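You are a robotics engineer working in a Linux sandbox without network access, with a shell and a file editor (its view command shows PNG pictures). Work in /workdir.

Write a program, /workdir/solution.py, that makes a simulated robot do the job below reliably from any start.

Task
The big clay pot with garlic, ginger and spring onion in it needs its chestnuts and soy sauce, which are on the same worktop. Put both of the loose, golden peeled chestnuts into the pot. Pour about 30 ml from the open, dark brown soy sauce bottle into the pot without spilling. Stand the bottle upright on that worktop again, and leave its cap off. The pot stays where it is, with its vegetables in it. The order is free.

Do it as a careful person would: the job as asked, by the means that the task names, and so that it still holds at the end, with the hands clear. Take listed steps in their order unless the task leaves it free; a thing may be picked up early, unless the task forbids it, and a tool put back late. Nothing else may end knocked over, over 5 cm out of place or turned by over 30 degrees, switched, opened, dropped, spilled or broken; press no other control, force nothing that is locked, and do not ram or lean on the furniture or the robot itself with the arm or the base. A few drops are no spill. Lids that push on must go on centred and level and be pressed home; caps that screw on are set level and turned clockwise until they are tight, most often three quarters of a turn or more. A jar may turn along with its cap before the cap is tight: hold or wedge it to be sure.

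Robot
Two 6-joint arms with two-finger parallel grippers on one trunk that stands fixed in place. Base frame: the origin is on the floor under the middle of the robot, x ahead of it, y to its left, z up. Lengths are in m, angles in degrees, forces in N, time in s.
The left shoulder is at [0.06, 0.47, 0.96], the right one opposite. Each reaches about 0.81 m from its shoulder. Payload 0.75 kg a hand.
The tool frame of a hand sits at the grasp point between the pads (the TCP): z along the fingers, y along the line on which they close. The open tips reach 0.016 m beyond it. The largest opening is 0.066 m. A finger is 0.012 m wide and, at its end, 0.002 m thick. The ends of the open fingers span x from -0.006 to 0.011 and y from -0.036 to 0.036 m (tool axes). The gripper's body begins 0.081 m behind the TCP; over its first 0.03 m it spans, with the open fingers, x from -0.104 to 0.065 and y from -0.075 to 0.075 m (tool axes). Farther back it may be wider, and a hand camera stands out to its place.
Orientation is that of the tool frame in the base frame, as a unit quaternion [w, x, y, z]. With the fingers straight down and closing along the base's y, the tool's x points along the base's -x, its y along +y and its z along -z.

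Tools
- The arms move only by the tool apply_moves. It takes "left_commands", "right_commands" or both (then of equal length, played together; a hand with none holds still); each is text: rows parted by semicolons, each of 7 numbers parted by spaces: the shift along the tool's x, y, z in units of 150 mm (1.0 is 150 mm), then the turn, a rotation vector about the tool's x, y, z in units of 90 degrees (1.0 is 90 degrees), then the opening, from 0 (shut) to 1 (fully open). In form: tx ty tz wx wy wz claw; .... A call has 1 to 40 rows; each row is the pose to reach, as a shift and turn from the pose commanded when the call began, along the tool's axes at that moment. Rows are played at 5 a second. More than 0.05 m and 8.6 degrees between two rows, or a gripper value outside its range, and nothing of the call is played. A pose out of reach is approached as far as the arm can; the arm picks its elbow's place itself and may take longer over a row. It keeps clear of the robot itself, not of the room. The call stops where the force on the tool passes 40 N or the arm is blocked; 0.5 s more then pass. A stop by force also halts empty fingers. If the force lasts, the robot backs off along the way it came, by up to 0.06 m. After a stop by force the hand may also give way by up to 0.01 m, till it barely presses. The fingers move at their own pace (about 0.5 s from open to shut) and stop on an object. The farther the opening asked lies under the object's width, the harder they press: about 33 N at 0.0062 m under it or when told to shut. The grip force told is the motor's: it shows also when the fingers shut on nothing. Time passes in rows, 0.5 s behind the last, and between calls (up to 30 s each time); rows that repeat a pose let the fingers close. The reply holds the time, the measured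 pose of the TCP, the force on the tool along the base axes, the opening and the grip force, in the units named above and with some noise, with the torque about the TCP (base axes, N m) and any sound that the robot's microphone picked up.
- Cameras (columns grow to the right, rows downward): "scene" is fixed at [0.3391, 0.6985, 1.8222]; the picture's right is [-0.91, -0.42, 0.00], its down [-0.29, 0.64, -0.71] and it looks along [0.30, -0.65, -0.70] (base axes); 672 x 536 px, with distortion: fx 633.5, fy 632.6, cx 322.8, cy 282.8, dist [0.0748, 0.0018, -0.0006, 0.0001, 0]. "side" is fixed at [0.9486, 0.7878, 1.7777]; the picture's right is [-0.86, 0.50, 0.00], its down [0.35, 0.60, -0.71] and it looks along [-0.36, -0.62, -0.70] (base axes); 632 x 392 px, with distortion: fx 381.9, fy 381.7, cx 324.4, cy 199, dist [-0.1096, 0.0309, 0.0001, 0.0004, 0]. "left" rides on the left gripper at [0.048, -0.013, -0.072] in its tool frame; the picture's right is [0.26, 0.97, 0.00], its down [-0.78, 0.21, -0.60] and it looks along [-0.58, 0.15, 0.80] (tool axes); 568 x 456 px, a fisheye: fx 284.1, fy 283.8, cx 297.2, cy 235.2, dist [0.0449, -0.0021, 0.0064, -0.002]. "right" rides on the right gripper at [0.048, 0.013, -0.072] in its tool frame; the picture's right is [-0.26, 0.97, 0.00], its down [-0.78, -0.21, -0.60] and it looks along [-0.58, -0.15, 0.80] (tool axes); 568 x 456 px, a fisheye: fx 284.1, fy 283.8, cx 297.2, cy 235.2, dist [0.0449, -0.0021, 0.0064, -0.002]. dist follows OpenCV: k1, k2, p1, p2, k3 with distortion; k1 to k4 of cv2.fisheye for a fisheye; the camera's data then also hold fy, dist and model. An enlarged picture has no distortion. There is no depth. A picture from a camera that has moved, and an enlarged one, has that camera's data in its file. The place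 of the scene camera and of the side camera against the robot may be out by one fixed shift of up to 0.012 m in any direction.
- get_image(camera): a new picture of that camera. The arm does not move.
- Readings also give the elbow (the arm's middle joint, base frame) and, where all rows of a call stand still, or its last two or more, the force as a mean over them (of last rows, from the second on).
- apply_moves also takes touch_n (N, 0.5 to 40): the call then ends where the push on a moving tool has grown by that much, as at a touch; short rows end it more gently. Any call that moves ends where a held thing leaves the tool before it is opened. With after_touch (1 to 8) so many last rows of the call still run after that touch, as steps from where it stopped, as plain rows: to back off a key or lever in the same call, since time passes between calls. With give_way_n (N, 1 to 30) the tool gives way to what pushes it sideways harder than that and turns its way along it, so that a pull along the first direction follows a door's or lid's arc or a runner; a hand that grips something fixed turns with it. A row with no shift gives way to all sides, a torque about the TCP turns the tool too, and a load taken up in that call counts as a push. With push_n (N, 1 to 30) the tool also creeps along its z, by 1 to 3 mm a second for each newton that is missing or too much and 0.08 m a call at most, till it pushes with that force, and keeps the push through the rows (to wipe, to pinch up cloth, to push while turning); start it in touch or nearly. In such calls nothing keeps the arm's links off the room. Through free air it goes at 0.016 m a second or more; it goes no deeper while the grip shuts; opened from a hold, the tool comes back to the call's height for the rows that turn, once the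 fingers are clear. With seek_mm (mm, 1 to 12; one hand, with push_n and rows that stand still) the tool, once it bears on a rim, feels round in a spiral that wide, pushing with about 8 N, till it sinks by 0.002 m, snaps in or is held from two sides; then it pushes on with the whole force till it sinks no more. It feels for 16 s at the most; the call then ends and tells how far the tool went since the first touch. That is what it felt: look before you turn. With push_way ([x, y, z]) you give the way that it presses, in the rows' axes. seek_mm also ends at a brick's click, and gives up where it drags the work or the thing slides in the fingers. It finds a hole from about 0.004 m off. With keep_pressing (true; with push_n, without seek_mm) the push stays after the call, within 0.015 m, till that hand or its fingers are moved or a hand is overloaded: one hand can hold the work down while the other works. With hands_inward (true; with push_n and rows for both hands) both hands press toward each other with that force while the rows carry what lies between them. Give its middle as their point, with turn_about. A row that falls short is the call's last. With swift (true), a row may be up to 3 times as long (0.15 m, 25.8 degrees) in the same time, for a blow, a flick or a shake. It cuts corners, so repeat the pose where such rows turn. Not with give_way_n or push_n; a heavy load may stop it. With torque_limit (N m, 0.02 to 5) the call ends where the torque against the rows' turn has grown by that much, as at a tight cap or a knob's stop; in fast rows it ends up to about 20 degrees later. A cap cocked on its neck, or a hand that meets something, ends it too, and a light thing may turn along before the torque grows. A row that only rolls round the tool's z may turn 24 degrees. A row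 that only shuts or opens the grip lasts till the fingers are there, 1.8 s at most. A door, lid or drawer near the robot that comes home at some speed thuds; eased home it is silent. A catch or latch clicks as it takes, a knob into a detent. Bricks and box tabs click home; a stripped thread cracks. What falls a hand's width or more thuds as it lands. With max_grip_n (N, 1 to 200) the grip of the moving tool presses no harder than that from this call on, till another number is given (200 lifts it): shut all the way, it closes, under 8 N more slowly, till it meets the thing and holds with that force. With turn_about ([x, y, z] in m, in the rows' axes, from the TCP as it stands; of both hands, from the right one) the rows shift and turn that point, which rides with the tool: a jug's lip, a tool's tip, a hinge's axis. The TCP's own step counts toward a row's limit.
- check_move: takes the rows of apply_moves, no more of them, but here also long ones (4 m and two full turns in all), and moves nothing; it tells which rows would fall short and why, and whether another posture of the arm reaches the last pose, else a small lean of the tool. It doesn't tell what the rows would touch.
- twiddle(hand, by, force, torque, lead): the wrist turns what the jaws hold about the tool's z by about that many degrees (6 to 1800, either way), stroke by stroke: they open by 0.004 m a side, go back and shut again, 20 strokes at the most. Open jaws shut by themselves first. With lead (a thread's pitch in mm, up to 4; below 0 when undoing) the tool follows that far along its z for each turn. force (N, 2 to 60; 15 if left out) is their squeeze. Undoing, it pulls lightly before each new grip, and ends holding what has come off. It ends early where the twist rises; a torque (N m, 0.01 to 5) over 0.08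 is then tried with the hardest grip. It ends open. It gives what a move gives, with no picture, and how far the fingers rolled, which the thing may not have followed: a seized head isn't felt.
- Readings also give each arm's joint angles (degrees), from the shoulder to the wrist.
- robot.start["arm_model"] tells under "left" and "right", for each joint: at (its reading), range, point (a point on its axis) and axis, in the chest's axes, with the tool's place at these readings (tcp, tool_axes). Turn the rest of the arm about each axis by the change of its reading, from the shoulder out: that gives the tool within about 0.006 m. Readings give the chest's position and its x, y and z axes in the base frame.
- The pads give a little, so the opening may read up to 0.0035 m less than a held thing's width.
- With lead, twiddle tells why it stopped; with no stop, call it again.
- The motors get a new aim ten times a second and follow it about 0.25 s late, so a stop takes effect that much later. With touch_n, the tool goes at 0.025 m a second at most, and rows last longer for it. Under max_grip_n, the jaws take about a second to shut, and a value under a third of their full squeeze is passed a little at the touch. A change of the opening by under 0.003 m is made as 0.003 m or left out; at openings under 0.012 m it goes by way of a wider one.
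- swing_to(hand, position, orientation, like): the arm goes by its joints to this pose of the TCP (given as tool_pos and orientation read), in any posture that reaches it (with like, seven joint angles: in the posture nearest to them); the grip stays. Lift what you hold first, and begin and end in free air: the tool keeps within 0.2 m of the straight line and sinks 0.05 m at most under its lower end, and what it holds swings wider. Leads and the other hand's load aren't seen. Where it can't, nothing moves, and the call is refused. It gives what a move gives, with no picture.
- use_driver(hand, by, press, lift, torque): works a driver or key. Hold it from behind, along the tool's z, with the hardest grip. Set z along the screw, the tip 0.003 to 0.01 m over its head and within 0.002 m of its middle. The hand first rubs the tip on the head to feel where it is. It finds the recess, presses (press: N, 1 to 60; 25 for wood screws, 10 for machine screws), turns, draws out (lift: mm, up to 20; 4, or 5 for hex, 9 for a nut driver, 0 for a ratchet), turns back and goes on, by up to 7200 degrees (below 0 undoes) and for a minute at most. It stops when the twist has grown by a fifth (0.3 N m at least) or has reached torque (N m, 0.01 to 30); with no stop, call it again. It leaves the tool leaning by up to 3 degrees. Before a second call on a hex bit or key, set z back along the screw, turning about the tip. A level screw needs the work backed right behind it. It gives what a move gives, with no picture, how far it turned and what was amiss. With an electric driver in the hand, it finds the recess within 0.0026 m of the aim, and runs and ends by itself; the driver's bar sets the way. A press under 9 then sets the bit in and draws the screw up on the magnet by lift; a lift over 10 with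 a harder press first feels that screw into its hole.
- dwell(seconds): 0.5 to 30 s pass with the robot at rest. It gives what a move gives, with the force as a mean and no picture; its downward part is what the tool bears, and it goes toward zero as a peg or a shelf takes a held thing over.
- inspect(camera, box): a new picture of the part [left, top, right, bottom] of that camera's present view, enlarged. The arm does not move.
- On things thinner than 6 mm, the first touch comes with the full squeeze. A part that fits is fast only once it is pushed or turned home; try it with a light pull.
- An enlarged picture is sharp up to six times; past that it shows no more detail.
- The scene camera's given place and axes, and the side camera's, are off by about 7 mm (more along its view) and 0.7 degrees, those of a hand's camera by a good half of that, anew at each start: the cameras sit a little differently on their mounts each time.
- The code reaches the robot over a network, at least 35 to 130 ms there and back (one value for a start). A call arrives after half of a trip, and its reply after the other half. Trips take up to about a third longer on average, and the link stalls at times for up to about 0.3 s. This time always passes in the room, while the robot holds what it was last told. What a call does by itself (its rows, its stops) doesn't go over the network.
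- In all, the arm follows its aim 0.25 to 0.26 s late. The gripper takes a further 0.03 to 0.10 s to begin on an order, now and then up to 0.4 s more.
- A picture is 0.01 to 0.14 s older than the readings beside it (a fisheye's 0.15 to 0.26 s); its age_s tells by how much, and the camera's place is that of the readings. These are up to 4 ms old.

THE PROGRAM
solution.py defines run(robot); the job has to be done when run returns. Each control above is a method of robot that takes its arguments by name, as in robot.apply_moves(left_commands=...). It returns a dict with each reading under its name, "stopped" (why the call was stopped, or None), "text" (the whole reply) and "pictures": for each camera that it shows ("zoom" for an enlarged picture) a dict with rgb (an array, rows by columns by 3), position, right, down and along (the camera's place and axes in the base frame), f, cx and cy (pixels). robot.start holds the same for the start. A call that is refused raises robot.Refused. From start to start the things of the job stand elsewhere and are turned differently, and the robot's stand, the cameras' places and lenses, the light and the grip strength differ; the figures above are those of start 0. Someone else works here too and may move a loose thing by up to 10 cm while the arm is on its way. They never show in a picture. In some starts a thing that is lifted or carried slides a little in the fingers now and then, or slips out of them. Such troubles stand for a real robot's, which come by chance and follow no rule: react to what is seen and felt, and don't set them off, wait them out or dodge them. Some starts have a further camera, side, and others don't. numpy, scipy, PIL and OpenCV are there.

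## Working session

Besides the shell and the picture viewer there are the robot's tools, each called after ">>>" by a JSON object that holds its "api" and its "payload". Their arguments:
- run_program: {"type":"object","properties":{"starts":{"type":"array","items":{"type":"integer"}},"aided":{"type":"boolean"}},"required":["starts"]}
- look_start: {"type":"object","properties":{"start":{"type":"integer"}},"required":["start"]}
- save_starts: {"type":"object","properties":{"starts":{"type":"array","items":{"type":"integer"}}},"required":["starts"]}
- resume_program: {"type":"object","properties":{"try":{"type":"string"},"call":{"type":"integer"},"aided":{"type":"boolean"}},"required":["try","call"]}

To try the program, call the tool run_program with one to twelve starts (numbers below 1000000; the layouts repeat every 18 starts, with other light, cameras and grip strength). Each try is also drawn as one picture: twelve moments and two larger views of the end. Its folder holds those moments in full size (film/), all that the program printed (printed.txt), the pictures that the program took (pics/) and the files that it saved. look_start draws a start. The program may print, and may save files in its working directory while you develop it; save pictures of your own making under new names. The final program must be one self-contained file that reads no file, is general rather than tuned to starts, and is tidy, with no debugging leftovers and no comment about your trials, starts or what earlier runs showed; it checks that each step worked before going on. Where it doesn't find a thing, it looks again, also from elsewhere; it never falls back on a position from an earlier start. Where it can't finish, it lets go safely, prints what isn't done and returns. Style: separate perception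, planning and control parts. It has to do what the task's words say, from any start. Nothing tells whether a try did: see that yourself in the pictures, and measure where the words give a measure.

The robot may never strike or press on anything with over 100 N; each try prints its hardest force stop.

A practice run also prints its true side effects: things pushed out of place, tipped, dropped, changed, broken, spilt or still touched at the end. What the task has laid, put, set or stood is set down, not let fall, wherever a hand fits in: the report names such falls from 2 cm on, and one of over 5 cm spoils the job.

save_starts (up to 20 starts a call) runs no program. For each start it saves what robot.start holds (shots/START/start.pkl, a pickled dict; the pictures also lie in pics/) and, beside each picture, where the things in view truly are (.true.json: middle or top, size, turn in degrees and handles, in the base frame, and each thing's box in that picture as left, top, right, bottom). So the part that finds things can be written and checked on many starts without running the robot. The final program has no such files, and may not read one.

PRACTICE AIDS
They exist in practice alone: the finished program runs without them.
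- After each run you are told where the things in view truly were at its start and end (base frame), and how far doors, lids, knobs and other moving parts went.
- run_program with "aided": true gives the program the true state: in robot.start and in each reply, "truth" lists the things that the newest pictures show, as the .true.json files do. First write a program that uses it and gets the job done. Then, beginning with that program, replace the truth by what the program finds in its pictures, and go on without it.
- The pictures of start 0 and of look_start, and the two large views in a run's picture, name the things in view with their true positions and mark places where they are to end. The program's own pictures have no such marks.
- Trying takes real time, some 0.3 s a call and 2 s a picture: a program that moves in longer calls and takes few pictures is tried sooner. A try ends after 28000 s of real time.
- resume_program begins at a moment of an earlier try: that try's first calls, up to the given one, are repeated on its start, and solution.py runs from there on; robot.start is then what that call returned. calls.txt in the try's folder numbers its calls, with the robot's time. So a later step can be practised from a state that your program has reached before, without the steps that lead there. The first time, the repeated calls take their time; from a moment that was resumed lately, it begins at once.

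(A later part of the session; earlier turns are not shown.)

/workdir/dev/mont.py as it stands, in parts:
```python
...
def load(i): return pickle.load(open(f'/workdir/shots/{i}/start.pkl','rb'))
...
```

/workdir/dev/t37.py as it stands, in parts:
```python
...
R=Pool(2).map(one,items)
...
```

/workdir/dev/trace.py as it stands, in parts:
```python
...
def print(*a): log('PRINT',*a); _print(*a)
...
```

View /workdir/runs/039_start5025/film.png

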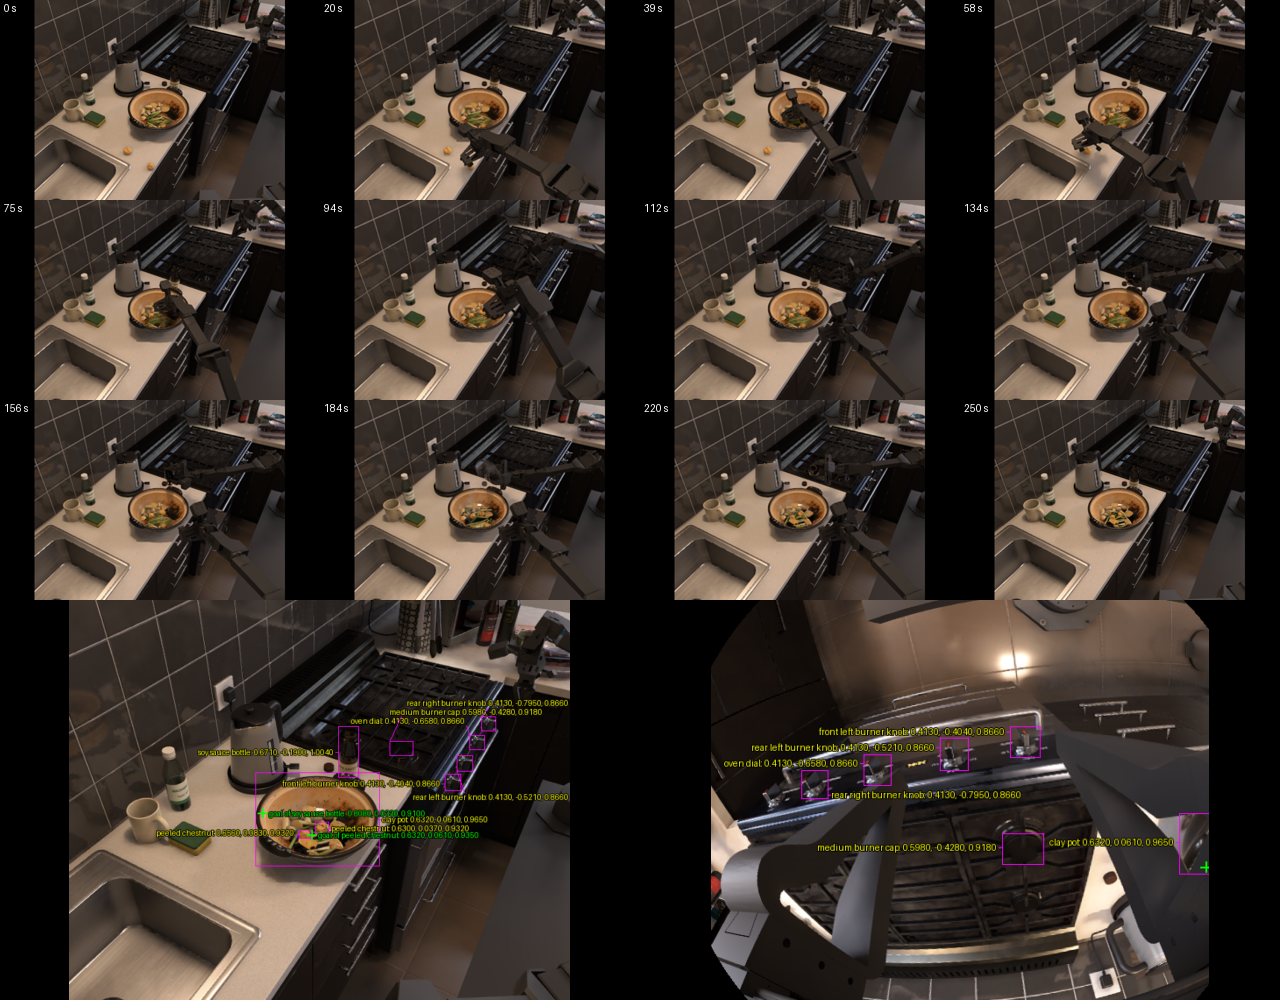

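```bash
cd /workdir && grep -c "heard" runs/02[2-6]_*/log.txt | tr '\n' ' '; echo; grep -n "extra=" runs/026_start1005/solution.py; awk '/^def plan_pour/,/^def volume_kept/' runs/026_start1005/solution.py; awk '/    def pour\(self/,/^def run/' runs/026_start1005/solution.py | head -110
```

```text
runs/022_start114/log.txt:0 runs/022_start117/log.txt:1 runs/022_start123/log.txt:0 runs/022_start126/log.txt:2 runs/022_start127/log.txt:0 runs/022_start128/log.txt:0 runs/022_start133/log.txt:4 runs/022_start151/log.txt:0 runs/023_start117/log.txt:0 runs/023_start123/log.txt:0 runs/023_start126/log.txt:0 runs/023_start133/log.txt:0 runs/024_start117/log.txt:0 runs/024_start123/log.txt:0 runs/024_start126/log.txt:0 runs/024_start133/log.txt:0 runs/025_start1001/log.txt:0 runs/025_start1002/log.txt:0 runs/025_start1003/log.txt:0 runs/025_start1004/log.txt:0 runs/026_start1005/log.txt:0 runs/026_start1006/log.txt:0 runs/026_start1007/log.txt:0 runs/026_start1008/log.txt:0 runs/026_start1009/log.txt:0 runs/026_start1010/log.txt:0 runs/026_start1011/log.txt:0 runs/026_start1022/log.txt:0 
1573:                extra=[l for l in r['text'].split('\n') if l.strip() and not _re.match(r'(t|left_[a-z_ ]+|right_[a-z_ ]+|chest [a-z]+): |\w+ joints allow',l)]
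1574:                extra=[l[:300] for l in extra if _S['text'].setdefault(_re.sub(r'[-0-9.]+','',l),[]).append(1) or len(_S['text'][_re.sub(r'[-0-9.]+','',l)])<7]
def plan_pour(kin, held, pot, tilt, height):
    """The pose that tilts the held bottle over the pot by a roll, with the hand at `height`."""
    ahead = heading(kin.azimuth(pot.foot))
    rolled = [Pose(None, tool_axes(bearing(ahead) - kin.inward * 30, 18, -kin.inward * roll))
              for roll in np.arange(0, 125, 0.5)]
    level, wanted = (min(rolled, key=lambda pose: abs(tilt_of(pose, held) - angle))
                     for angle in (85, tilt))
    mouth = level.R @ (held.foot + held.axis * BOTTLE_HEIGHT)
    for short in np.arange(0.035, 0.066, 0.005):
        spot = pot.foot - ahead * short - at_height(level.R @ held.axis, 0) * 0.02
        pose = Pose(at_height(spot - mouth, pot.foot[2] + height), wanted.R)
        if kin.extension(pose) < 0.555:
            break
    return pose


def plan_stream_view(kin, pot):
    return kin.in_plane(pot.foot - heading(kin.azimuth(pot.foot)) * 0.27 + UP * 0.215, 31)


def volume_kept(tilt):
    def pour(self, arm, watcher):
        """Brings the bottle over the pot, tilted to just short of running, and doses from there."""
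        brim = tilt_keeping((self.filled or FULLEST) - self.poured)
        arm.settle(plan_pour(arm.kin, self.held, arm.pot, 55, 0.22), 0.02, 1)
        self.check_held(arm)
        goal = plan_pour(arm.kin, self.held, arm.pot, brim - 10, 0.18)
        arm.settle(goal, 0.006, 3, step=0.01)
        self.check_held(arm)
        mouth = goal.to_base(self.held.foot + self.held.axis * BOTTLE_HEIGHT)
        meter = FlowMeter(watcher, mouth + watcher.pot.foot - arm.pot.foot)
        try:
            self.tip(arm, brim - 1.5 - tilt_of(arm.pose, self.held), rows=8)
            self.dose(arm, meter, brim + self.dry_tilt + (0 if self.filled else 5))
        finally:
            self.poured += meter.amount
            self.tip(arm, -8)

    @staticmethod
    def tip(arm, angle, rows=1):
        arm.roll(-arm.kin.inward * angle, rows)

    def dose(self, arm, meter, steepest):
        """Tilts on in small steps, to keep a thin stream running till there is enough."""
        missing = DOSE - self.poured
        for _ in range(40):
            tilt = tilt_of(arm.pose, self.held)
            meter.watch(arm.reply["t"], tilt, missing)
            if meter.amount > missing:
                return
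            if tilt > steepest and not meter.running:
                break
            self.tip(arm, 0.5)
        self.dry_tilt += 1.5
        raise Trouble("it is not seen to run")

    def stand(self, arm, grip):
        """Brings the bottle back upright to where it stood, lets go and draws the hand off."""
        if self.holds(arm) and tilt_of(arm.pose, self.held) > 55:
            arm.settle(plan_pour(arm.kin, self.held, arm.pot, 50, 0.23), 0.02, 1)
        if self.holds(arm) and arm.pose.p[2] > grip.pose.p[2] + 0.09:
            arm.settle(plan_carry(arm.kin, grip.pose), 0.02, 2)
            self.see_held(arm)
            arm.settle(plan_stand(arm.kin, self.held, grip).shifted(UP * 0.055), 0.01, 1)
        if self.holds(arm):
            self.see_held(arm)
            down = plan_stand(arm.kin, self.held, grip)
            if arm.pose.p[2] > down.p[2] + 0.03:
                arm.settle(down.shifted(UP * 0.022), 0.005, 2, step=0.008)
            arm.set_down(down)
        if arm.opening == 0:
            arm.set_jaws(FULL_OPENING)
        if arm.pose.p[2] < grip.pose.p[2] + 0.12:
            self.draw_off(arm, grip.bottle, grip.swivel, grip.pitch)


def run(robot):
```

```bash
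cd /workdir && sed -n 40,80p dev/hop5.py; echo ------; sed -n 20,60p dev/hop7.py; echo -----; cat dev/hop8.py; for s in runs/031*; do python3 - $s <<'E'
import pickle,sys,numpy as np
try: r=pickle.load(open(sys.argv[1]+'/hop5.pkl','rb'))
except Exception as e: print(e); sys.exit()
print(sys.argv[1],r['v'],np.round(r['mouth'],3),len(r['rows']),[(round(x['t']-r['rows'][r['back']-1]['t'],1),x['thud']) for x in r['rows'] if x['thud']])
E
done
```

```text
    rec=_S.get('rec')
    if rec:
        R=self.arms[0].robot; z=R.inspect(camera=_S['cam'],box=_S['box']); rec['rows'].append(dict(t=_S['last']['t'],V=0,n=_S['n'],thud=0,things=[]))
        rec['poured']=_S['sauce'].poured; _pk.dump(rec,open('hop5.pkl','wb'))
Worktop.park=_park2
_run5=run
def run(robot):
    fixed=[(n,Camera(p)) for n,p in robot.start['pictures'].items() if n in('scene','side')]
    (pot,score),name,cam=max([(find_pot(c),n,c) for n,c in fixed],key=lambda x:x[0][1]+.2*(x[1]=='scene'))
    _S.update(cam=name,pot=pot,box=cam.box(ring(pot,.135,.04,np.arange(0,360,10),cam.position)[0]))
    b=np.array([t['centre'][:2] for t in robot.start['truth'] if t['name']=='soy sauce bottle'][0])
    layout=min(BOTTLES,key=lambda k:np.linalg.norm(b-BOTTLES[k])); key=TABLE[layout]
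    _S['V']=dict(dict(ml=30,steady=1.9,step=.5),**VARIANTS[key],key=key); print('layout',layout,key)
    _run5(robot)
------
    top=run_a_little(3); flush()
    if v==0:
        timed('b',lambda:self.tip(arm,-8,4)); rest(20); flush()
        for _ in range(14): timed('r',lambda:self.tip(arm,-4,2))
    elif v==1:
        for _ in range(16): timed('r',lambda:self.tip(arm,-4,2))
        rest(10)
    elif v==2:
        timed('b',lambda:self.tip(arm,-8)); timed('fast',lambda:arm.move(*plan_return(arm.kin,self.held,arm.pot,arm.pose,_S['grip']))); rest(20)
    else:
        timed('b',lambda:self.tip(arm,-20,10)); rest(20); flush()
        for _ in range(10): timed('r',lambda:self.tip(arm,-4,2))
    flush()
    for d in (.03,-.03): timed('jerk',lambda:arm.play([arm.kin.joints(arm.aim.shifted(np.array([0,d,0])),arm.q)])); rest(6)
    flush()
    raise KeyboardInterrupt
Sauce.dose=_dose
_lift=Sauce.lift
def _lift2(s,arm,grip): _S['grip']=grip; _lift(s,arm,grip)
Sauce.lift=_lift2
_pp=plan_pour
plan_pour=lambda kin,held,pot,tilt,height,leeway=.065:_pp(kin,held,pot,tilt,max(height,.215),leeway)
Sauce.stand=lambda *a:None
Chestnuts.do=lambda s:[]
_tip0=Sauce.tip
_run5=run
def run(robot):
    b=np.array([t['centre'][:2] for t in robot.start['truth'] if t['name']=='soy sauce bottle'][0])
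    B={0:[0.559,-0.244],1:[0.627,-0.248],2:[0.608,-0.247],3:[0.592,-0.208]}
    _S['V']=min(B,key=lambda k:np.linalg.norm(b-B[k])); print('variant',_S['V'])
    try: _run5(robot)
    except KeyboardInterrupt: pass
-----


# ---- experiment: what stirs the poured sauce, as told by the time that a call takes ----
def _dose(self, arm, meter, steepest):
    R=arm.robot; out=[]
    def timed(what,f):
        w=_time.time(); t=_S['last']['t']; f(); dt=_S['last']['t']-t
        out.append('%s@%.0f/%.0f:%.0f'%(what,tilt_of(arm.pose,self.held),1000*(arm.pose.p[2]-.91),(_time.time()-w)/max(dt,.1)) if what!='d' else '%.0f'%((_time.time()-w)/max(dt,.1))); return (_time.time()-w)/max(dt,.1)
    def rest(n=20):
        for _ in range(n):
            if timed('d',lambda:R.dwell(seconds=1))<2.2: break
    def shift(what,*d): timed(what,lambda:arm.follow(arm.aim.shifted(np.array(d)),step=.009)); rest()
    def roll(a): timed('roll',lambda:self.tip(arm,a,int(abs(a)/2))); rest()
    for _ in range(40):
        tilt=tilt_of(arm.pose,self.held); meter.watch(arm.reply['t'],tilt,9)
        if meter.seen>7: break
        self.tip(arm,.5)
    v=_S['V']
    if v==0:
        roll(-8); shift('side',0,.012,0); shift('side',0,-.012,0); roll(-2); roll(2); shift('up',0,0,.08); roll(-4); roll(-4); roll(-4); roll(-4)
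    elif v==1:
        roll(-22); shift('side',0,.012,0); shift('side',0,-.012,0); roll(4); roll(4); roll(4); roll(-4); roll(-4); roll(-4)
    else:
        timed('b',lambda:self.tip(arm,-8,4)); timed('raise',lambda:arm.move(plan_pour(arm.kin,self.held,arm.pot,55,.26,.09),step=.009,swing=2.0)); rest()
    print(' '.join(out)); meter.amount=30
    _S['done']=True
Sauce.dose=_dose
SETTLING=0
_tip0=Sauce.tip
Sauce.tip=staticmethod(lambda arm,angle,rows=1: None if _S.get('done') else _tip0(arm,angle,rows))
_st=Sauce.stand
def _st2(s,arm,grip):
    _st(s,arm,grip)
    if _S.get('done'): arm.rest(4); raise KeyboardInterrupt
Sauce.stand=_st2
Chestnuts.do=lambda s:[]
_run5=run
def run(robot):
    b=np.array([t['centre'][:2] for t in robot.start['truth'] if t['name']=='soy sauce bottle'][0])
    B={0:[0.559,-0.244],1:[0.627,-0.248],2:[0.533,-0.24],3:[0.592,-0.208]}
    _S['V']=min(B,key=lambda k:np.linalg.norm(b-B[k])); print('variant',_S['V'])
    try: _run5(robot)
    except KeyboardInterrupt: pass
runs/031_start4000 {'ml': 30, 'steady': 1.9, 'step': 0.5, 'key': 'A'} [-0.015 -0.042  0.202] 26 []
runs/031_start4001 {'ml': 30, 'steady': 0.6, 'step': 0.3, 'short': 0.095, 'key': 'SW'} [-0.06  -0.082  0.203] 35 []
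runs/031_start4002 {'ml': 30, 'steady': 7, 'step': 1.5, 'key': 'F'} [-0.015 -0.04   0.203] 20 []
runs/031_start4003 {'ml': 22, 'steady': 1.9, 'step': 0.5, 'key': 'L'} [-0.021 -0.049  0.202] 22 []
runs/031_start4005 {'ml': 30, 'steady': 1.9, 'step': 0.5, 'key': 'A'} [-0.015 -0.04   0.199] 26 []
runs/031_start4006 {'ml': 30, 'steady': 0.6, 'step': 0.3, 'short': 0.095, 'key': 'SW'} [-0.061 -0.079  0.197] 37 []
runs/031_start4007 {'ml': 30, 'steady': 7, 'step': 1.5, 'key': 'F'} [-0.019 -0.043  0.196] 20 []
runs/031_start4008 {'ml': 22, 'steady': 1.9, 'step': 0.5, 'key': 'L'} [-0.015 -0.042  0.201] 24 []
runs/031_start4018 {'ml': 30, 'steady': 1.9, 'step': 0.5, 'key': 'A'} [-0.019 -0.044  0.201] 26 []
runs/031_start4019 {'ml': 30, 'steady': 0.6, 'step': 0.3, 'short': 0.095, 'key': 'SW'} [-0.058 -0.08   0.202] 32 []
runs/031_start4020 {'ml': 30, 'steady': 7, 'step': 1.5, 'key': 'F'} [-0.016 -0.044  0.206] 20 []
runs/031_start4021 {'ml': 22, 'steady': 1.9, 'step': 0.5, 'key': 'L'} [-0.027 -0.052  0.206] 21 []
```

```bash
cd /workdir && for s in 117 126 133; do echo $s; grep -n -B3 -A1 "heard" runs/022_start$s/log.txt | cut -c1-150 | grep "heard\|==" ; grep -n "== pour\|== stand" runs/022_start$s/log.txt | cut -c1-40; done; ls runs/039_start5025/pics | tail -40 | tr '\n' ' '; diff <(sed '/development tracing/,$d' runs/026_start1005/solution.py) <(cat src/*.py) | grep -c '^[<>]'; diff <(sed '/development tracing/,$d' runs/026_start1005/solution.py) <(sed '/development tracing/,$d' runs/029_start2024/solution.py) | head -300
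```

```text
117
83:SOUND 110.6 heard: thud
88:== stand right (Body([ 0.6246 -0.2397
126
87:   TEXT heard: thud
89:SOUND 134.1 heard: thud
95:== stand right (Body([ 0.6599 -0.3128
133
88:   TEXT heard: thud
90:SOUND 151.5 heard: thud
93:SOUND 170.2 heard: thud
95-== stand right (Body([ 0.5391 -0.2062  0.9122] ax [0. 0.]), Pose([ 0.5438 -0.2009  0.9946] y29 p14), Pose([ 0.544  -0.2024  0.9881] y29 p16), 0, 15
97:   TEXT heard: thud
95:== stand right (Body([ 0.5391 -0.2062
374_zoom.json 374_zoom.png 375_zoom.json 375_zoom.png 376_zoom.json 376_zoom.png 377_zoom.json 377_zoom.png 378_zoom.json 378_zoom.png 380_zoom.json 380_zoom.png 381_zoom.json 381_zoom.png 382_zoom.json 382_zoom.png 383_zoom.json 383_zoom.png 384_zoom.json 384_zoom.png 385_zoom.json 385_zoom.png 386_zoom.json 386_zoom.png 387_zoom.json 387_zoom.png 388_zoom.json 388_zoom.png 415_right.json 415_right.png 417_right.json 417_right.png 425_right.json 425_right.png 426_zoom.json 426_zoom.png 428_right.json 428_right.png 429_zoom.json 429_zoom.png 282
186a187,189
> REACHES = (14, 10, 8, 6, 4, 3, 2, 1.5, 1)  # pixels within which a fit seeks edges, round by round
> 
> 
238c241
<     def fit_body(self, shape, body, lean, reaches=(4, 3, 2, 1.5, 1)):
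---
>     def fit_body(self, shape, body, lean, reaches):
312,313c315,316
<         found.append(edges.fit_body(pot_outline, guess, 0.06 if len(leans) > 1 else 0.005,
<                                     (8, 6, 4, 3, 2, 1.5, 1)))
---
>         lean_doubt = 0.06 if len(leans) > 1 else 0.005
>         found.append(edges.fit_body(pot_outline, guess, lean_doubt, REACHES[2:]))
319c322
<     return RimEdges(camera).fit_body(pot_outline, pot, 0.02, (14, 10, 8, 6, 4, 3, 2, 1.5, 1))
---
>     return RimEdges(camera).fit_body(pot_outline, pot, 0.02, REACHES)
333c336
<             fits.append(edges.fit_body(bottle_outline, Body(foot, axis), 0.08, (6, 4, 3, 2, 1.5, 1)))
---
>             fits.append(edges.fit_body(bottle_outline, Body(foot, axis), 0.08, REACHES[3:]))
359c362
<     heights = np.arange(0.04, 0.15, 0.0025)
---
>     heights = np.arange(0.04, 0.175, 0.0025)
373a377,384
> def held_by_width(held, width):
>     """The bottle in the hand, slid down as far as fingers that close to `width` tell."""
>     if width > 0.044:
>         return held
>     height = np.interp(width / 2 + 0.0015, [0.0128, 0.0256], [0.162, 0.116])
>     return Body(held.foot + held.axis * (grip_height(held) - height), held.axis)
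> 
> 
717c728,729
<             if max(kin.extension(pose) for pose in way) > kin.EASY + 0.008:
---
>             stretch = max(kin.extension(pose) for pose in way)
>             if stretch > kin.STRETCH:
722,723c734,736
<             merit = min(gap, 0.014) + 0.0002 * pitch - 0.00004 * abs(swivel)
<             if gap > 0 and merit > best_merit:
---
>             merit = (min(gap, 0.014) + 2 * min(gap, 0) - 2 * max(stretch - kin.EASY - 0.005, 0)
>                      + 0.0002 * pitch - 0.00004 * abs(swivel))
>             if gap > -0.006 and merit > best_merit:
751a765,771
> def plan_way_in(kin, pot, goal):
>     """Two poses on the way to a goal in the pot: over the rim, and just short of the goal."""
>     back = -heading(kin.azimuth(goal.p))
>     return (kin.steepest(at_height(goal.p + back * 0.04, pot.foot[2] + 0.15), 60, kin.FAR),
>             kin.steepest(goal.p + UP * 0.04 + back * 0.01, 65, kin.FAR))
> 
> 
822,823c842,847
< def plan_pour(kin, held, pot, tilt, height):
<     """The pose that tilts the held bottle over the pot by a roll, with the hand at `height`."""
---
> def plan_pour(kin, held, pot, tilt, height, leeway=0.065):
>     """The pose that tilts the held bottle over the pot by a roll, with the hand at `height`.
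> 
>     To keep the elbow bent, the mouth may stay short of the pot's middle by `leeway`, and
>     the hand may lie flatter, which takes a little more height.
>     """
825,834c849,860
<     rolled = [Pose(None, tool_axes(bearing(ahead) - kin.inward * 30, 18, -kin.inward * roll))
<               for roll in np.arange(0, 125, 0.5)]
<     level, wanted = (min(rolled, key=lambda pose: abs(tilt_of(pose, held) - angle))
<                      for angle in (85, tilt))
<     mouth = level.R @ (held.foot + held.axis * BOTTLE_HEIGHT)
<     for short in np.arange(0.035, 0.066, 0.005):
<         spot = pot.foot - ahead * short - at_height(level.R @ held.axis, 0) * 0.02
<         pose = Pose(at_height(spot - mouth, pot.foot[2] + height), wanted.R)
<         if kin.extension(pose) < 0.555:
<             break
---
>     yaw = bearing(ahead) - kin.inward * 30
>     for pitch, extra in ((18, 0), (14, 0.003), (10, 0.007), (6, 0.012)):
>         rolled = [Pose(None, tool_axes(yaw, pitch, -kin.inward * roll))
>                   for roll in np.arange(0, 125, 0.5)]
>         level, wanted = (min(rolled, key=lambda pose: abs(tilt_of(pose, held) - angle))
>                          for angle in (85, tilt))
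>         mouth = level.R @ (held.foot + held.axis * BOTTLE_HEIGHT)
>         for short in np.arange(0.035, leeway + 0.001, 0.005):
>             spot = pot.foot - ahead * short - at_height(level.R @ held.axis, 0) * 0.02
>             pose = Pose(at_height(spot - mouth, pot.foot[2] + height + extra), wanted.R)
>             if kin.extension(pose) < 0.555:
>                 return pose
884a911
>         self.squeeze = reply[self.side + "_gripper_force"]
893a921,924
>     def grips(self, least, most=FULL_OPENING):
>         """Whether the fingers press on something of such a width."""
>         return self.opening == 0 and self.squeeze > 4 and least < self.width < most
> 
915c946
<         for _ in range(4):
---
>         for _ in range(12):
959c990
<         """Sinks toward a goal, and a little past it, till what the hand holds bears on something."""
---
>         """Sinks toward a goal, and a little past it, till what is held bears on something."""
995c1026
<         """A picture; till that is sure, it also measures the camera's place by the open fingertips."""
---
>         """A picture; till that is sure, it also finds the camera's place by the open fingers."""
1006c1037
<         """Takes a standing thing's axis for the true vertical; returns the thing as it then lies."""
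---
>         """Takes a standing thing's axis for the vertical; returns the thing as it then lies."""
1020c1051
<     MOVE_TIME, STOP_TIME = 0.72, 0.6       # s: of a move of one row, and till a stream is stopped
---
>     MOVE_TIME, STOP_TIME = 0.72, 0.3       # s: of a move of one row, and till a stream is stopped
1080c1111
< DOSE, DOSE_SLACK, FULLEST = 30.0, 5.0, 220.0
---
> DOSE, DOSE_SLACK, FULLEST = 30.0, 5.5, 220.0
1123c1154,1155
<     def see_pot_near(arm):
---
>     def see_pot_again(arm):
>         """The same from close by; False unless the rim is about where it was seen before."""
1126,1127c1158,1161
<         if score > 0.33 and np.linalg.norm(pot.foot - arm.pot.foot) < 0.04:
<             arm.pot = arm.level(pot, camera)
---
>         if score < 0.33 or np.linalg.norm(pot.foot - arm.pot.foot) > 0.03:
>             return False
>         arm.pot = arm.level(pot, camera)
>         return True
1135c1169
<             arm.set_jaws(0)
---
>         arm.set_jaws(0)
1154c1188
<             if arm.opening > 0 or arm.width < 0.01:
---
>             if not arm.grips(0.015):
1177a1212
>                     self.worktop.face_pot(self.layer(found[0]))
1188c1223,1232
<         return ["%d chestnut(s) not laid in the pot" % missing] if missing > 0 else []
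---
>         return ["%d chestnut(s) still to be laid in the pot" % missing] if missing > 0 else []
> 
>     def layer(self, arm):
>         """The arm to lay a chestnut in: the one that has it, unless the other reaches in better."""
>         other = self.worktop.other(arm)
>         if other.pot is None or other.mount_score == 0:
>             self.worktop.survey(other, SURVEYS[0])
>         own, theirs = (plan_nut_release(a.kin, a.pot or arm.pot, self.spots)[2]
>                        for a in (arm, other))
>         return other if other.pot and own < 0.003 and theirs > own + 0.004 else arm
1192c1236
<         return arm.opening == 0 and 0.016 < arm.width < 0.044
---
>         return arm.grips(0.016, 0.044)
1231c1275,1276
<         self.radius = self.take(arm, nut, axes, NUT_IN_HAND, (0.11, 0.06, 0.03), 0.015, (0.017, 0.003))
---
>         self.radius = self.take(arm, nut, axes, NUT_IN_HAND, (0.11, 0.06, 0.03), 0.015,
>                                 (0.017, 0.003))
1267,1270c1312
<         if other.pot is None or other.mount_score == 0:
<             self.worktop.survey(other, SURVEYS[0])
<         own, theirs = (plan_nut_release(a.kin, a.pot, self.spots)[2] for a in (arm, other))
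<         if self.holds(other) or own < 0.003 and theirs > own + 0.004:
---
>         if self.holds(other) or self.layer(arm) is other:
1293,1294c1335
<     def lay_down(self, arm):
<         self.worktop.face_pot(arm)
---
>     def hover(self, arm):
1296,1298c1337,1338
<         back = -0.04 * heading(arm.kin.azimuth(goal.p))
<         over = arm.kin.steepest(at_height(goal.p + back, arm.pot.foot[2] + 0.15), 60, arm.kin.FAR)
<         arm.move(over)
---
>         over = plan_way_in(arm.kin, arm.pot, goal)[0]
>         arm.move(raised(arm.kin, over.p, over.p[2] + 0.05), over)
1300c1340,1345
<         self.worktop.see_pot_near(arm)
---
> 
>     def lay_down(self, arm):
>         self.hover(arm)
>         if not self.worktop.see_pot_again(arm):
>             self.worktop.face_pot(arm)
>             self.hover(arm)
1302c1347
<         near = arm.kin.steepest(goal.p + UP * 0.04 + back / 4, 65, arm.kin.FAR)
---
>         over, near = plan_way_in(arm.kin, arm.pot, goal)
1372c1417
<             fitted = Edges(close).fit_body(bottle_outline, bottle, 0.03, (8, 6, 4, 3, 2, 1.5, 1))[0]
---
>             fitted = Edges(close).fit_body(bottle_outline, bottle, 0.03, REACHES[2:])[0]
1387c1432
<         self.worktop.see_pot_near(watcher)
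---
>         self.worktop.see_pot_again(watcher)
1397a1443,1444
>         arm.opening = FULL_OPENING
>         bottle = self.see(arm, bottle, 0.03)[0]
1417,1418c1464,1466
<         arm.move(bottle_pose(arm.kin, bottle, swivel, pitch, 0.085), step=0.015)
<         arm.move(bottle_pose(arm.kin, bottle, swivel, 45, 0.1, 0.14))
---
>         height = max(arm.pose.p[2] - bottle.foot[2], GRIP_HEIGHT)
>         arm.move(bottle_pose(arm.kin, bottle, swivel, pitch, 0.085, height), step=0.015)
>         arm.move(bottle_pose(arm.kin, bottle, swivel, 45, 0.1, max(height, 0.14)))
1423c1471
<         return arm.opening == 0 and arm.width > 0.015
---
>         return arm.grips(0.015)
1425a1474
>         self.held = held_by_width(self.held, arm.width)
1434c1483
<         require(self.see_held(arm) or self.see_held(arm), "the bottle is not clear to see in the hand")
---
>         require(self.see_held(arm) or self.see_held(arm), "the held bottle is not clear to see")
1447c1496
<         arm.settle(plan_pour(arm.kin, self.held, arm.pot, 55, 0.22), 0.02, 1)
---
>         arm.settle(plan_pour(arm.kin, self.held, arm.pot, 55, 0.22, 0.09), 0.02, 1)
1451a1501
>         require(self.worktop.see_pot_again(watcher), "the pot is not where it was")
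1482,1483c1532,1534
<             arm.settle(plan_pour(arm.kin, self.held, arm.pot, 50, 0.23), 0.02, 1)
<         if self.holds(arm) and arm.pose.p[2] > grip.pose.p[2] + 0.09:
---
>             arm.settle(plan_pour(arm.kin, self.held, arm.pot, 50, 0.23, 0.09), 0.02, 1)
>         away = arm.pose.p - grip.pose.p
>         if self.holds(arm) and (away[2] > 0.11 or np.linalg.norm(away[:2]) > 0.05):
```

```bash
cd /workdir && for s in runs/039_start*; do echo "== $s $(awk '/rest wall/{f=1} f' $s/log.txt | grep -o ' W[0-9]*' | tr -d '\n')"; done; grep -n "force" runs/039_start5021/log.txt | cut -c1-250; ls runs/031_start4000/pics | tail -12 | tr '\n' ' '; cat dev/t53.py
```

```text
== runs/039_start5016  W5 W6 W8 W12 W7 W7 W17 W5 W5 W5 W7 W5 W6
== runs/039_start5017  W6 W3 W4 W4 W3 W10 W3 W3 W3 W3 W3 W3
== runs/039_start5018  W33 W29 W15 W12 W12 W12 W12 W11 W10 W8 W7 W18
== runs/039_start5019  W5 W4 W6 W8 W4 W4 W5 W3 W3 W3 W4 W5 W5
== runs/039_start5020  W4 W5 W7 W6 W5 W5 W6 W4 W4 W4 W9 W6 W6 W5
== runs/039_start5021  W4 W3 W3 W3 W3 W4 W38 W58 W69 W32 W4 W3 W3
== runs/039_start5022  W3 W5 W3 W3 W3 W3 W7 W2 W6 W3 W4 W3 W3
== runs/039_start5023  W14 W10 W4 W7 W4 W7 W2 W4 W2 W3 W2 W2
== runs/039_start5024  W3 W3 W4 W4 W6 W4 W3 W3 W3 W4 W5 W5 W4
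== runs/039_start5025  W6 W23 W22 W15 W13 W40 W11 W13 W11 W17 W12 W15
== runs/039_start5026  W3 W4 W3 W3 W3 W5 W2 W2 W4 W3 W2 W4 W4 W4 W3 W3
== runs/039_start5027  W6 W4 W4 W5 W12 W13 W5 W5 W5 W6 W4 W6 W6
124:   TEXT stops so far: 1, the hardest at 40 N stopped in row 5 (left hand): the force on the tool passed its limit at 40 N (the readings are from after the stop); the commanded pose is now the measured one
125: #64 t83.7 l n19 W1 Pose([ 0.6097 -0.0096  0.9754] y-41 p41) err [0. 0. 0.] [0. 0. 0.] F [-7.  6.  3.] w 0.0442 g0 q [-41  55  32   2  45   0] stopped in row 5 (left hand): the force on the tool passed its limit at 40 N (the readings are from aft
126:   TEXT stops so far: 2, the hardest at 40 N stopped in row 8 (left hand): the force on the tool passed its limit at 40 N (the readings are from after the stop); the commanded pose is now the measured one
127: #65 t85.8 l n21 W1 Pose([ 0.604  -0.0051  0.9874] y-41 p42) err [0. 0. 0.] [0. 0. 0.] F [-25.  22.  -5.] w 0.0442 g0 q [-41  53  32   2  47   0] stopped in row 8 (left hand): the force on the tool passed its limit at 40 N (the readings are from 
128:   TEXT stops so far: 3, the hardest at 40 N stopped in row 10 (left hand): the force on the tool passed its limit at 40 N (the readings are from after the stop); the commanded pose is now the measured one
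129: #66 t88.3 l n24 W1 Pose([ 0.6058 -0.0086  0.9857] y-41 p41) err [0. 0. 0.] [0. 0. 0.] F [-12.  11.   0.] w 0.0442 g0 q [-41  53  33   1  45   0] stopped in row 10 (left hand): the force on the tool passed its limit at 40 N (the readings are from
280_right.json 280_right.png 282_right.json 282_right.png 283_zoom.json 283_zoom.png 286_right.json 286_right.png 287_zoom.json 287_zoom.png 288_zoom.json 288_zoom.png # t53.py START n1 n2 ... : montage of pictures by file number
import sys,glob,cv2,numpy as np
d=glob.glob('runs/*start'+sys.argv[1])[-1]; ims=[]
for n in sys.argv[2:]:
    f=glob.glob(d+'/pics/%03d_*.png'%int(n))
    if not f: continue
    im=cv2.imread(f[0])[::-1,::-1]; im=cv2.resize(im,(400,int(400*im.shape[0]/im.shape[1])),interpolation=cv2.INTER_AREA)
    cv2.putText(im,n,(5,20),0,.7,(0,255,0),2); ims.append(im)
h=max(i.shape[0] for i in ims); ims=[np.pad(i,((0,h-i.shape[0]),(0,0),(0,0))) for i in ims]
while len(ims)%4: ims.append(np.zeros_like(ims[0]))
cv2.imwrite('dev/v.png',np.vstack([np.hstack(ims[i:i+4]) for i in range(0,len(ims),4)]))
```

```bash
cd /workdir && python3 - <<'E'
import glob,cv2,numpy as np,pickle
ims=[]
for s in (4000,4001,4002):
    d='runs/031_start%d'%s
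    r=pickle.load(open(d+'/hop5.pkl','rb'))
    fs=sorted(glob.glob(d+'/pics/*_zoom.png'))
    import json
    sc=[f for f in fs if abs(json.load(open(f[:-3]+'json'))['position'][2]-1.8)<.15]
    row=[]
    for f in (sc[0],sc[len(sc)//3],sc[-1]):
        im=cv2.imread(f); im=cv2.resize(im,(520,400),interpolation=cv2.INTER_AREA); im=np.clip(255*(im/255.)**.7,0,255).astype(np.uint8); row.append(im)
    ims.append(np.hstack(row))
cv2.imwrite('dev/v.png',np.vstack(ims))
E
sed -n 112,135p runs/039_start5021/log.txt | cut -c1-200
```

```text
 #55 t72.0 l n13 W2 Pose([0.5848 0.0152 1.0544] y-41 p43) err [ 1.  3. -1.] [-0.1  0.2 -0.3] F [-25.  24. -10.] w 0.0283 g12 q [-41  45  33   1  55   0] 
 #56 t72.8 l n1 W4 Pose([0.5836 0.0121 1.056 ] y-41 p43) err [1. 3. 1.] [-0.2 -0.  -0.4] F [-27.  24. -12.] w 0.0283 g12 q [-41  46  32   1  55   0] 
 #57 get_image left
    refind_pot (Body([0.6194 0.0147 0.9077] ax [ 0.1 -0.5]), 0.7014) 
    level left Body([0.6201 0.0124 0.9088] ax [0. 0.]) tilt [-1.2  0.7  0. ] in tool [34.  25.1 66.7]
    plan_nut_release (Pose([ 0.614  -0.0159  0.9588] y-41 p40), [-0.001  -0.0328  0.    ], 0.008) 
 #58 t75.2 l n7 W2 Pose([ 0.6071 -0.0101  1.0034] y-41 p39) err [2. 2. 5.] [-0.3  0.  -0.2] F [-0.  1.  4.] w 0.0283 g13 q [-41  53  31   2  46   0] 
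 #59 t76.0 l n1 W3 Pose([ 0.6054 -0.0115  0.9872] y-42 p40) err [ 1. -0. -7.] [0.1 0.8 0. ] F [ 14. -14.   5.] w 0.0283 g12 q [-41  53  33   1  44   1] 
 #60 t77.0 l n1 W3 Pose([ 0.6058 -0.0101  0.987 ] y-41 p40) err [  0.  -1. -18.] [ 0.2  1.8 -0. ] F [ 1. -2. -1.] w 0.0283 g13 q [-41  53  33   1  44   0] 
 #61 t78.8 l n6 W2 Pose([ 0.6126 -0.0152  0.9766] y-41 p39) err [-1. -0. -1.] [ 0.3  0.6 -0.1] F [-27.  23.  -4.] w 0.0283 g13 q [-41  55  31   1  43   0] 
 #62 t80.4 l n5 W3 Pose([ 0.6149 -0.0145  0.9603] y-41 p40) err [-0.  1.  1.] [-0.2  0.3 -0.1] F [-28.  25.  -6.] w 0.0283 g13 q [-41  57  31   2  42   0] 
 #63 t82.3 l n1 W5 Pose([ 0.6154 -0.0141  0.96  ] y-41 p40) err [0. 2. 1.] [-0.3  0.3  0.1] F [ 2. -1. -0.] w 0.0442 g0 q [-41  57  31   2  42   0] 
   TEXT stops so far: 1, the hardest at 40 N stopped in row 5 (left hand): the force on the tool passed its limit at 40 N (the readings are from after the stop); the commanded pose is now the measured
 #64 t83.7 l n19 W1 Pose([ 0.6097 -0.0096  0.9754] y-41 p41) err [0. 0. 0.] [0. 0. 0.] F [-7.  6.  3.] w 0.0442 g0 q [-41  55  32   2  45   0] stopped in row 5 (left hand): the force on the tool passe
   TEXT stops so far: 2, the hardest at 40 N stopped in row 8 (left hand): the force on the tool passed its limit at 40 N (the readings are from after the stop); the commanded pose is now the measured
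 #65 t85.8 l n21 W1 Pose([ 0.604  -0.0051  0.9874] y-41 p42) err [0. 0. 0.] [0. 0. 0.] F [-25.  22.  -5.] w 0.0442 g0 q [-41  53  32   2  47   0] stopped in row 8 (left hand): the force on the tool pa
   TEXT stops so far: 3, the hardest at 40 N stopped in row 10 (left hand): the force on the tool passed its limit at 40 N (the readings are from after the stop); the commanded pose is now the measure
 #66 t88.3 l n24 W1 Pose([ 0.6058 -0.0086  0.9857] y-41 p41) err [0. 0. 0.] [0. 0. 0.] F [-12.  11.   0.] w 0.0442 g0 q [-41  53  33   1  45   0] stopped in row 10 (left hand): the force on the tool p
   TEXT stops so far: 3, the hardest at 40 N
 #67 t93.1 l n21 W1 Pose([0.4691 0.1341 1.1733] y-39 p47) err [  4.  -5. -16.] [0.2 0.3 0.2] F [ 16. -14.  10.] w 0.0442 g0 q [-39   8  68   1  61   0] 
== survey left 22 wall 209
   TEXT stops so far: 3, the hardest at 40 N
 #68 t95.3 l n8 W2 Pose([0.437  0.3186 1.2524] y-23 p61) err [  6.  -1. -18.] [ 0.5  1.2 -0.2] F [ 0. -2. -8.] w 0.0 g12 q [-22   0  56   0  95   1] 
   TEXT stops so far: 3, the hardest at 40 NTraceback (most recent call last):
  File "<stdin>", line 10, in <module>
IndexError: list index out of range
```

View /workdir/dev/v.png

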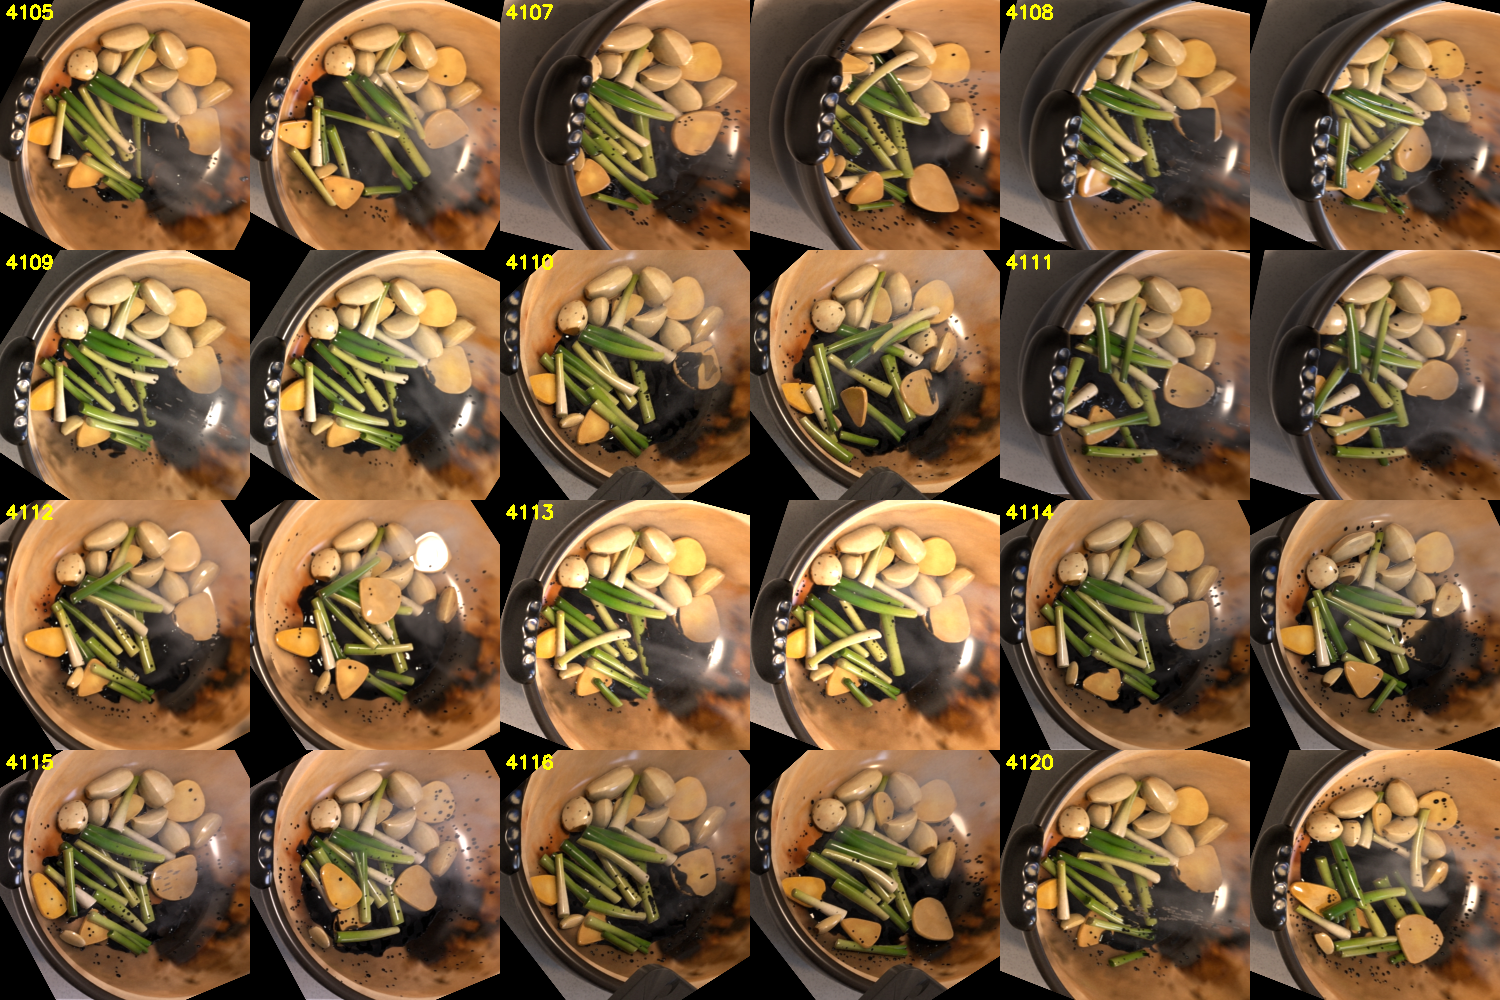

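```bash
cd /workdir && cat > dev/t71.py <<'E'
import pickle,glob,numpy as np,re
from scipy.optimize import linear_sum_assignment as lsa
def move(a,b):
    out=[]
    for k in('gar','gin','spr'):
        A=np.array([c for n,c in a if n[:3]==k]);B=np.array([c for n,c in b if n[:3]==k])
        if len(A) and len(B):
            D=np.linalg.norm(A[:,None]-B[None],axis=2); i,j=lsa(np.minimum(D,.03)); d=D[i,j]; out+=list(d[d<.03]) if len(A)!=len(B) else list(np.minimum(d,.03))
    return np.sum(out)*1000 if out else 0
if __name__=='__main__':
  for d in sorted(glob.glob('runs/031*')):
    r=pickle.load(open(d+'/hop5.pkl','rb')); R=r['rows'][:-1]; tb=R[r['back']-1]['t']
    print(d[-4:],r['v']['key'],'dose %.0f'%r.get('poured',0),'n',len(R[0]['things']))
    print('   ',' '.join('%.0f/%.0f:%.0f'%(b['t']-tb,b['V'],move(a['things'],b['things'])) for a,b in zip(R[1:],R[2:])))
  for d in sorted(glob.glob('runs/035*')):
    r=pickle.load(open(d+'/hop6.pkl','rb')); R=r['rows']
    print(d[-4:],' '.join('%s:%.0f(W%.0f)%s'%(b['what'],move(a['things'],b['things']),b['wall']/(b['t']-a['t']),'T'*b['thud']) for a,b in zip(R,R[1:])))
E
python3 dev/t71.py
```

```text
4000 A dose 34 n 9
    -10/12:0 -8/14:0 -7/16:0 -6/19:1 -5/22:0 -4/24:0 -2/28:0 -1/31:21 0/31:30 1/31:38 3/31:12 4/31:22 5/31:2 7/31:0 8/31:0 9/31:1 11/31:0 12/31:0 14/31:1 16/31:0 18/31:0 21/31:0 23/31:0
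4001 SW dose 31 n 10
    -18/12:61 -17/13:0 -16/14:0 -15/15:1 -14/17:0 -13/18:0 -12/19:0 -10/20:0 -10/20:0 -9/20:0 -8/21:0 -7/24:7 -5/26:30 -4/27:75 -3/28:20 -2/29:22 -1/30:13 0/30:10 1/30:22 2/30:11 4/30:24 5/30:22 6/30:5 7/30:14 8/30:19 10/30:38 11/30:43 12/30:16 14/30:43 16/30:1 18/30:0 21/30:0
4002 F dose 33 n 9
    -2/19:0 -1/26:0 0/26:36 1/26:24 2/26:21 3/26:6 4/26:35 6/26:19 7/26:2 8/26:0 9/26:0 10/26:6 11/26:3 13/26:4 15/26:3 18/26:1 20/26:0
4003 L dose 26 n 11
    -4/13:0 -3/17:1 -2/20:0 -1/22:0 0/22:0 1/22:11 2/22:12 4/22:37 5/22:95 6/22:84 8/22:1 9/22:1 10/22:0 11/22:0 13/22:0 15/22:0 17/22:0 19/22:0 22/22:0
4005 A dose 34 n 11
    -9/13:0 -8/16:0 -7/18:1 -5/21:2 -4/23:35 -3/25:1 -2/29:0 -1/31:0 0/31:0 1/31:1 2/31:1 4/31:4 5/31:11 6/31:14 7/31:30 8/31:29 10/31:17 11/31:15 12/31:3 14/31:8 16/31:5 19/31:4 21/31:1
4006 SW dose 24 n 10
    -19/12:0 -18/14:1 -17/15:0 -16/16:0 -14/16:0 -14/16:0 -13/17:23 -12/19:21 -11/21:0 -10/22:2 -8/23:0 -8/23:0 -7/24:0 -6/26:56 -5/27:7 -4/28:16 -2/29:12 -2/29:7 -1/31:1 0/31:14 1/31:8 2/31:8 3/31:21 4/31:15 6/31:3 7/31:13 8/31:30 9/31:15 10/31:8 11/31:29 13/31:55 15/31:0 17/31:0 19/31:0
4007 F dose 29 n 11
    -2/20:1 -1/26:10 0/26:75 1/26:32 3/26:7 4/26:2 5/26:0 6/26:0 8/26:0 9/26:0 10/26:0 12/26:0 13/26:0 15/26:0 18/26:0 20/26:0 22/26:0
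4008 L dose 26 n 11
    -6/12:2 -5/14:1 -4/16:2 -3/17:0 -2/20:2 -1/22:5 0/22:5 1/22:36 2/22:14 3/22:11 4/22:6 6/22:8 7/22:1 8/22:0 9/22:0 10/22:2 11/22:0 13/22:0 15/22:1 17/22:0 20/22:0
4018 A dose 32 n 9
    -9/11:0 -8/13:0 -7/15:0 -6/18:0 -4/20:5 -4/22:4 -2/25:22 -1/29:3 0/29:18 1/29:25 2/29:32 4/29:26 5/29:36 6/29:31 7/29:33 8/29:2 10/29:1 11/29:0 12/29:0 14/29:0 16/29:0 19/29:0 21/29:0
4019 SW dose 24 n 10
    -16/16:0 -14/18:0 -13/19:15 -12/19:5 -11/20:7 -10/22:7 -9/24:0 -7/25:5 -6/25:9 -5/26:0 -4/27:0 -3/28:1 -2/29:22 -1/30:17 0/30:1 1/30:24 2/30:2 4/30:0 5/30:0 6/30:0 7/30:0 8/30:0 10/30:0 11/30:0 12/30:0 14/30:0 17/30:0 19/30:0 21/30:0
4020 F dose 38 n 9
    -2/22:1 -1/30:44 0/30:37 1/30:26 2/30:37 4/30:17 5/30:16 6/30:55 8/30:12 9/30:50 10/30:3 11/30:25 12/30:5 15/30:11 17/30:27 19/30:1 21/30:0
4021 L dose 28 n 11
    -3/18:2 -2/20:13 -1/23:34 0/23:1 1/23:6 2/23:0 4/23:0 5/23:0 6/23:0 7/23:0 8/23:0 9/23:0 10/23:0 12/23:0 14/23:0 16/23:0 18/23:0 20/23:0
4105 back:3(W38) raise:27(W58) T8:30(W8) T15:30(W2) T4:0(W2) R1:0(W2) R2:0(W2) N:0(W2) R4:0(W2) R2:0(W2) T4:0(W2) R4:0(W2) R1:0(W2) N:0(W2) T15:0(W2) T8:0(W2)
4107 back:17(W64) raise:50(W48) R2:47(W20) R1:5(W12) T15:60(W9) T8:0(W10) R4:5(W13) T4:9(W11) N:22(W11) R4:1(W6) T8:60(W2) R1:0(W1) N:0(W1) T15:0(W1) T4:0(W1) R2:0(W1)
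4108 back:2(W39) raise:34(W39) T15:6(W23) T8:7(W14) R1:1(W5) N:0(W2) R2:0(W1) R4:0(W1) T4:0(W2) R2:0(W2) T4:0(W1) T15:0(W2) T8:0(W2) R1:0(W2) R4:0(W2) N:0(W1)
4109 back:0(W31) raise:0(W16) R2:0(W2) R4:0(W2) T15:60(W2) N:0(W2) T4:0(W2) T8:0(W2) R1:0(W2) R4:0(W2) T8:30(W2) T15:0(W2) N:0(W2) T4:0(W2) R1:0(W2) R2:0(W2)
4110 back:0(W30) raise:73(W41) R2:18(W27) R4:6(W24) T4:1(W9) R1:2(W9) T8:90(W9) T15:31(W8) N:0(W11) T4:0(W10) R1:1(W9) R4:0(W6) T8:0(W7) T15:1(W6) R2:8(W7) N:0(W5)
4111 back:23(W22) raise:5(W9) R2:2(W5) R4:0(W1) T4:0(W1) R1:0(W1) T8:0(W1) T15:0(W2) N:0(W1) T4:0(W2) R1:0(W2) R4:0(W2) T8:30(W1) T15:30(W1) R2:0(W2) N:0(W1)
4112 back:0(W28) raise:1(W19) T4:0(W15) T15:6(W26)T T8:27(W13) N:4(W6) R4:0(W1) R1:0(W1) R2:0(W1) T15:0(W2) R1:0(W1) T8:0(W2) R4:0(W2) R2:0(W1) T4:0(W1) N:0(W1)
4113 back:0(W35) raise:3(W18) N:0(W2) T8:0(W2) T15:0(W2) T4:30(W2) R1:0(W2) R4:0(W2) R2:0(W2) R2:0(W2) N:0(W2) T15:0(W2) T8:0(W2) T4:0(W2) R1:0(W2) R4:0(W2)
4114 back:24(W42) raise:69(W33) T8:30(W11) T4:4(W14) T15:0(W6) R4:0(W1) N:0(W1) R1:0(W1) R2:0(W1) T8:0(W2) T15:120(W2) N:0(W1) R1:0(W1) R2:0(W1) T4:0(W2) R4:0(W1)
4115 back:83(W50) raise:19(W32)T T15:90(W7) R1:0(W2) T4:0(W2) R4:0(W2) R2:0(W2) T8:0(W2) N:0(W2) T4:0(W2) R1:0(W2) T15:0(W2) N:0(W2) R2:0(W2) R4:0(W2) T8:0(W2)
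4116 back:0(W32) raise:36(W30) N:28(W30) R2:20(W20) T15:18(W16) R4:53(W15) R1:29(W10) T4:0(W11) T8:60(W2) T8:60(W1) R1:0(W2) T4:0(W2) R2:0(W2) R4:0(W1) N:0(W2) T15:0(W2)
4120 back:64(W52) raise:117(W42) R4:24(W15) T4:44(W15) T8:32(W14) R1:23(W14) R2:43(W14) N:13(W10) T15:30(W9) T8:48(W8) T15:2(W6) R4:8(W6) R2:11(W5) R1:0(W1) T4:0(W3) N:0(W2)
```

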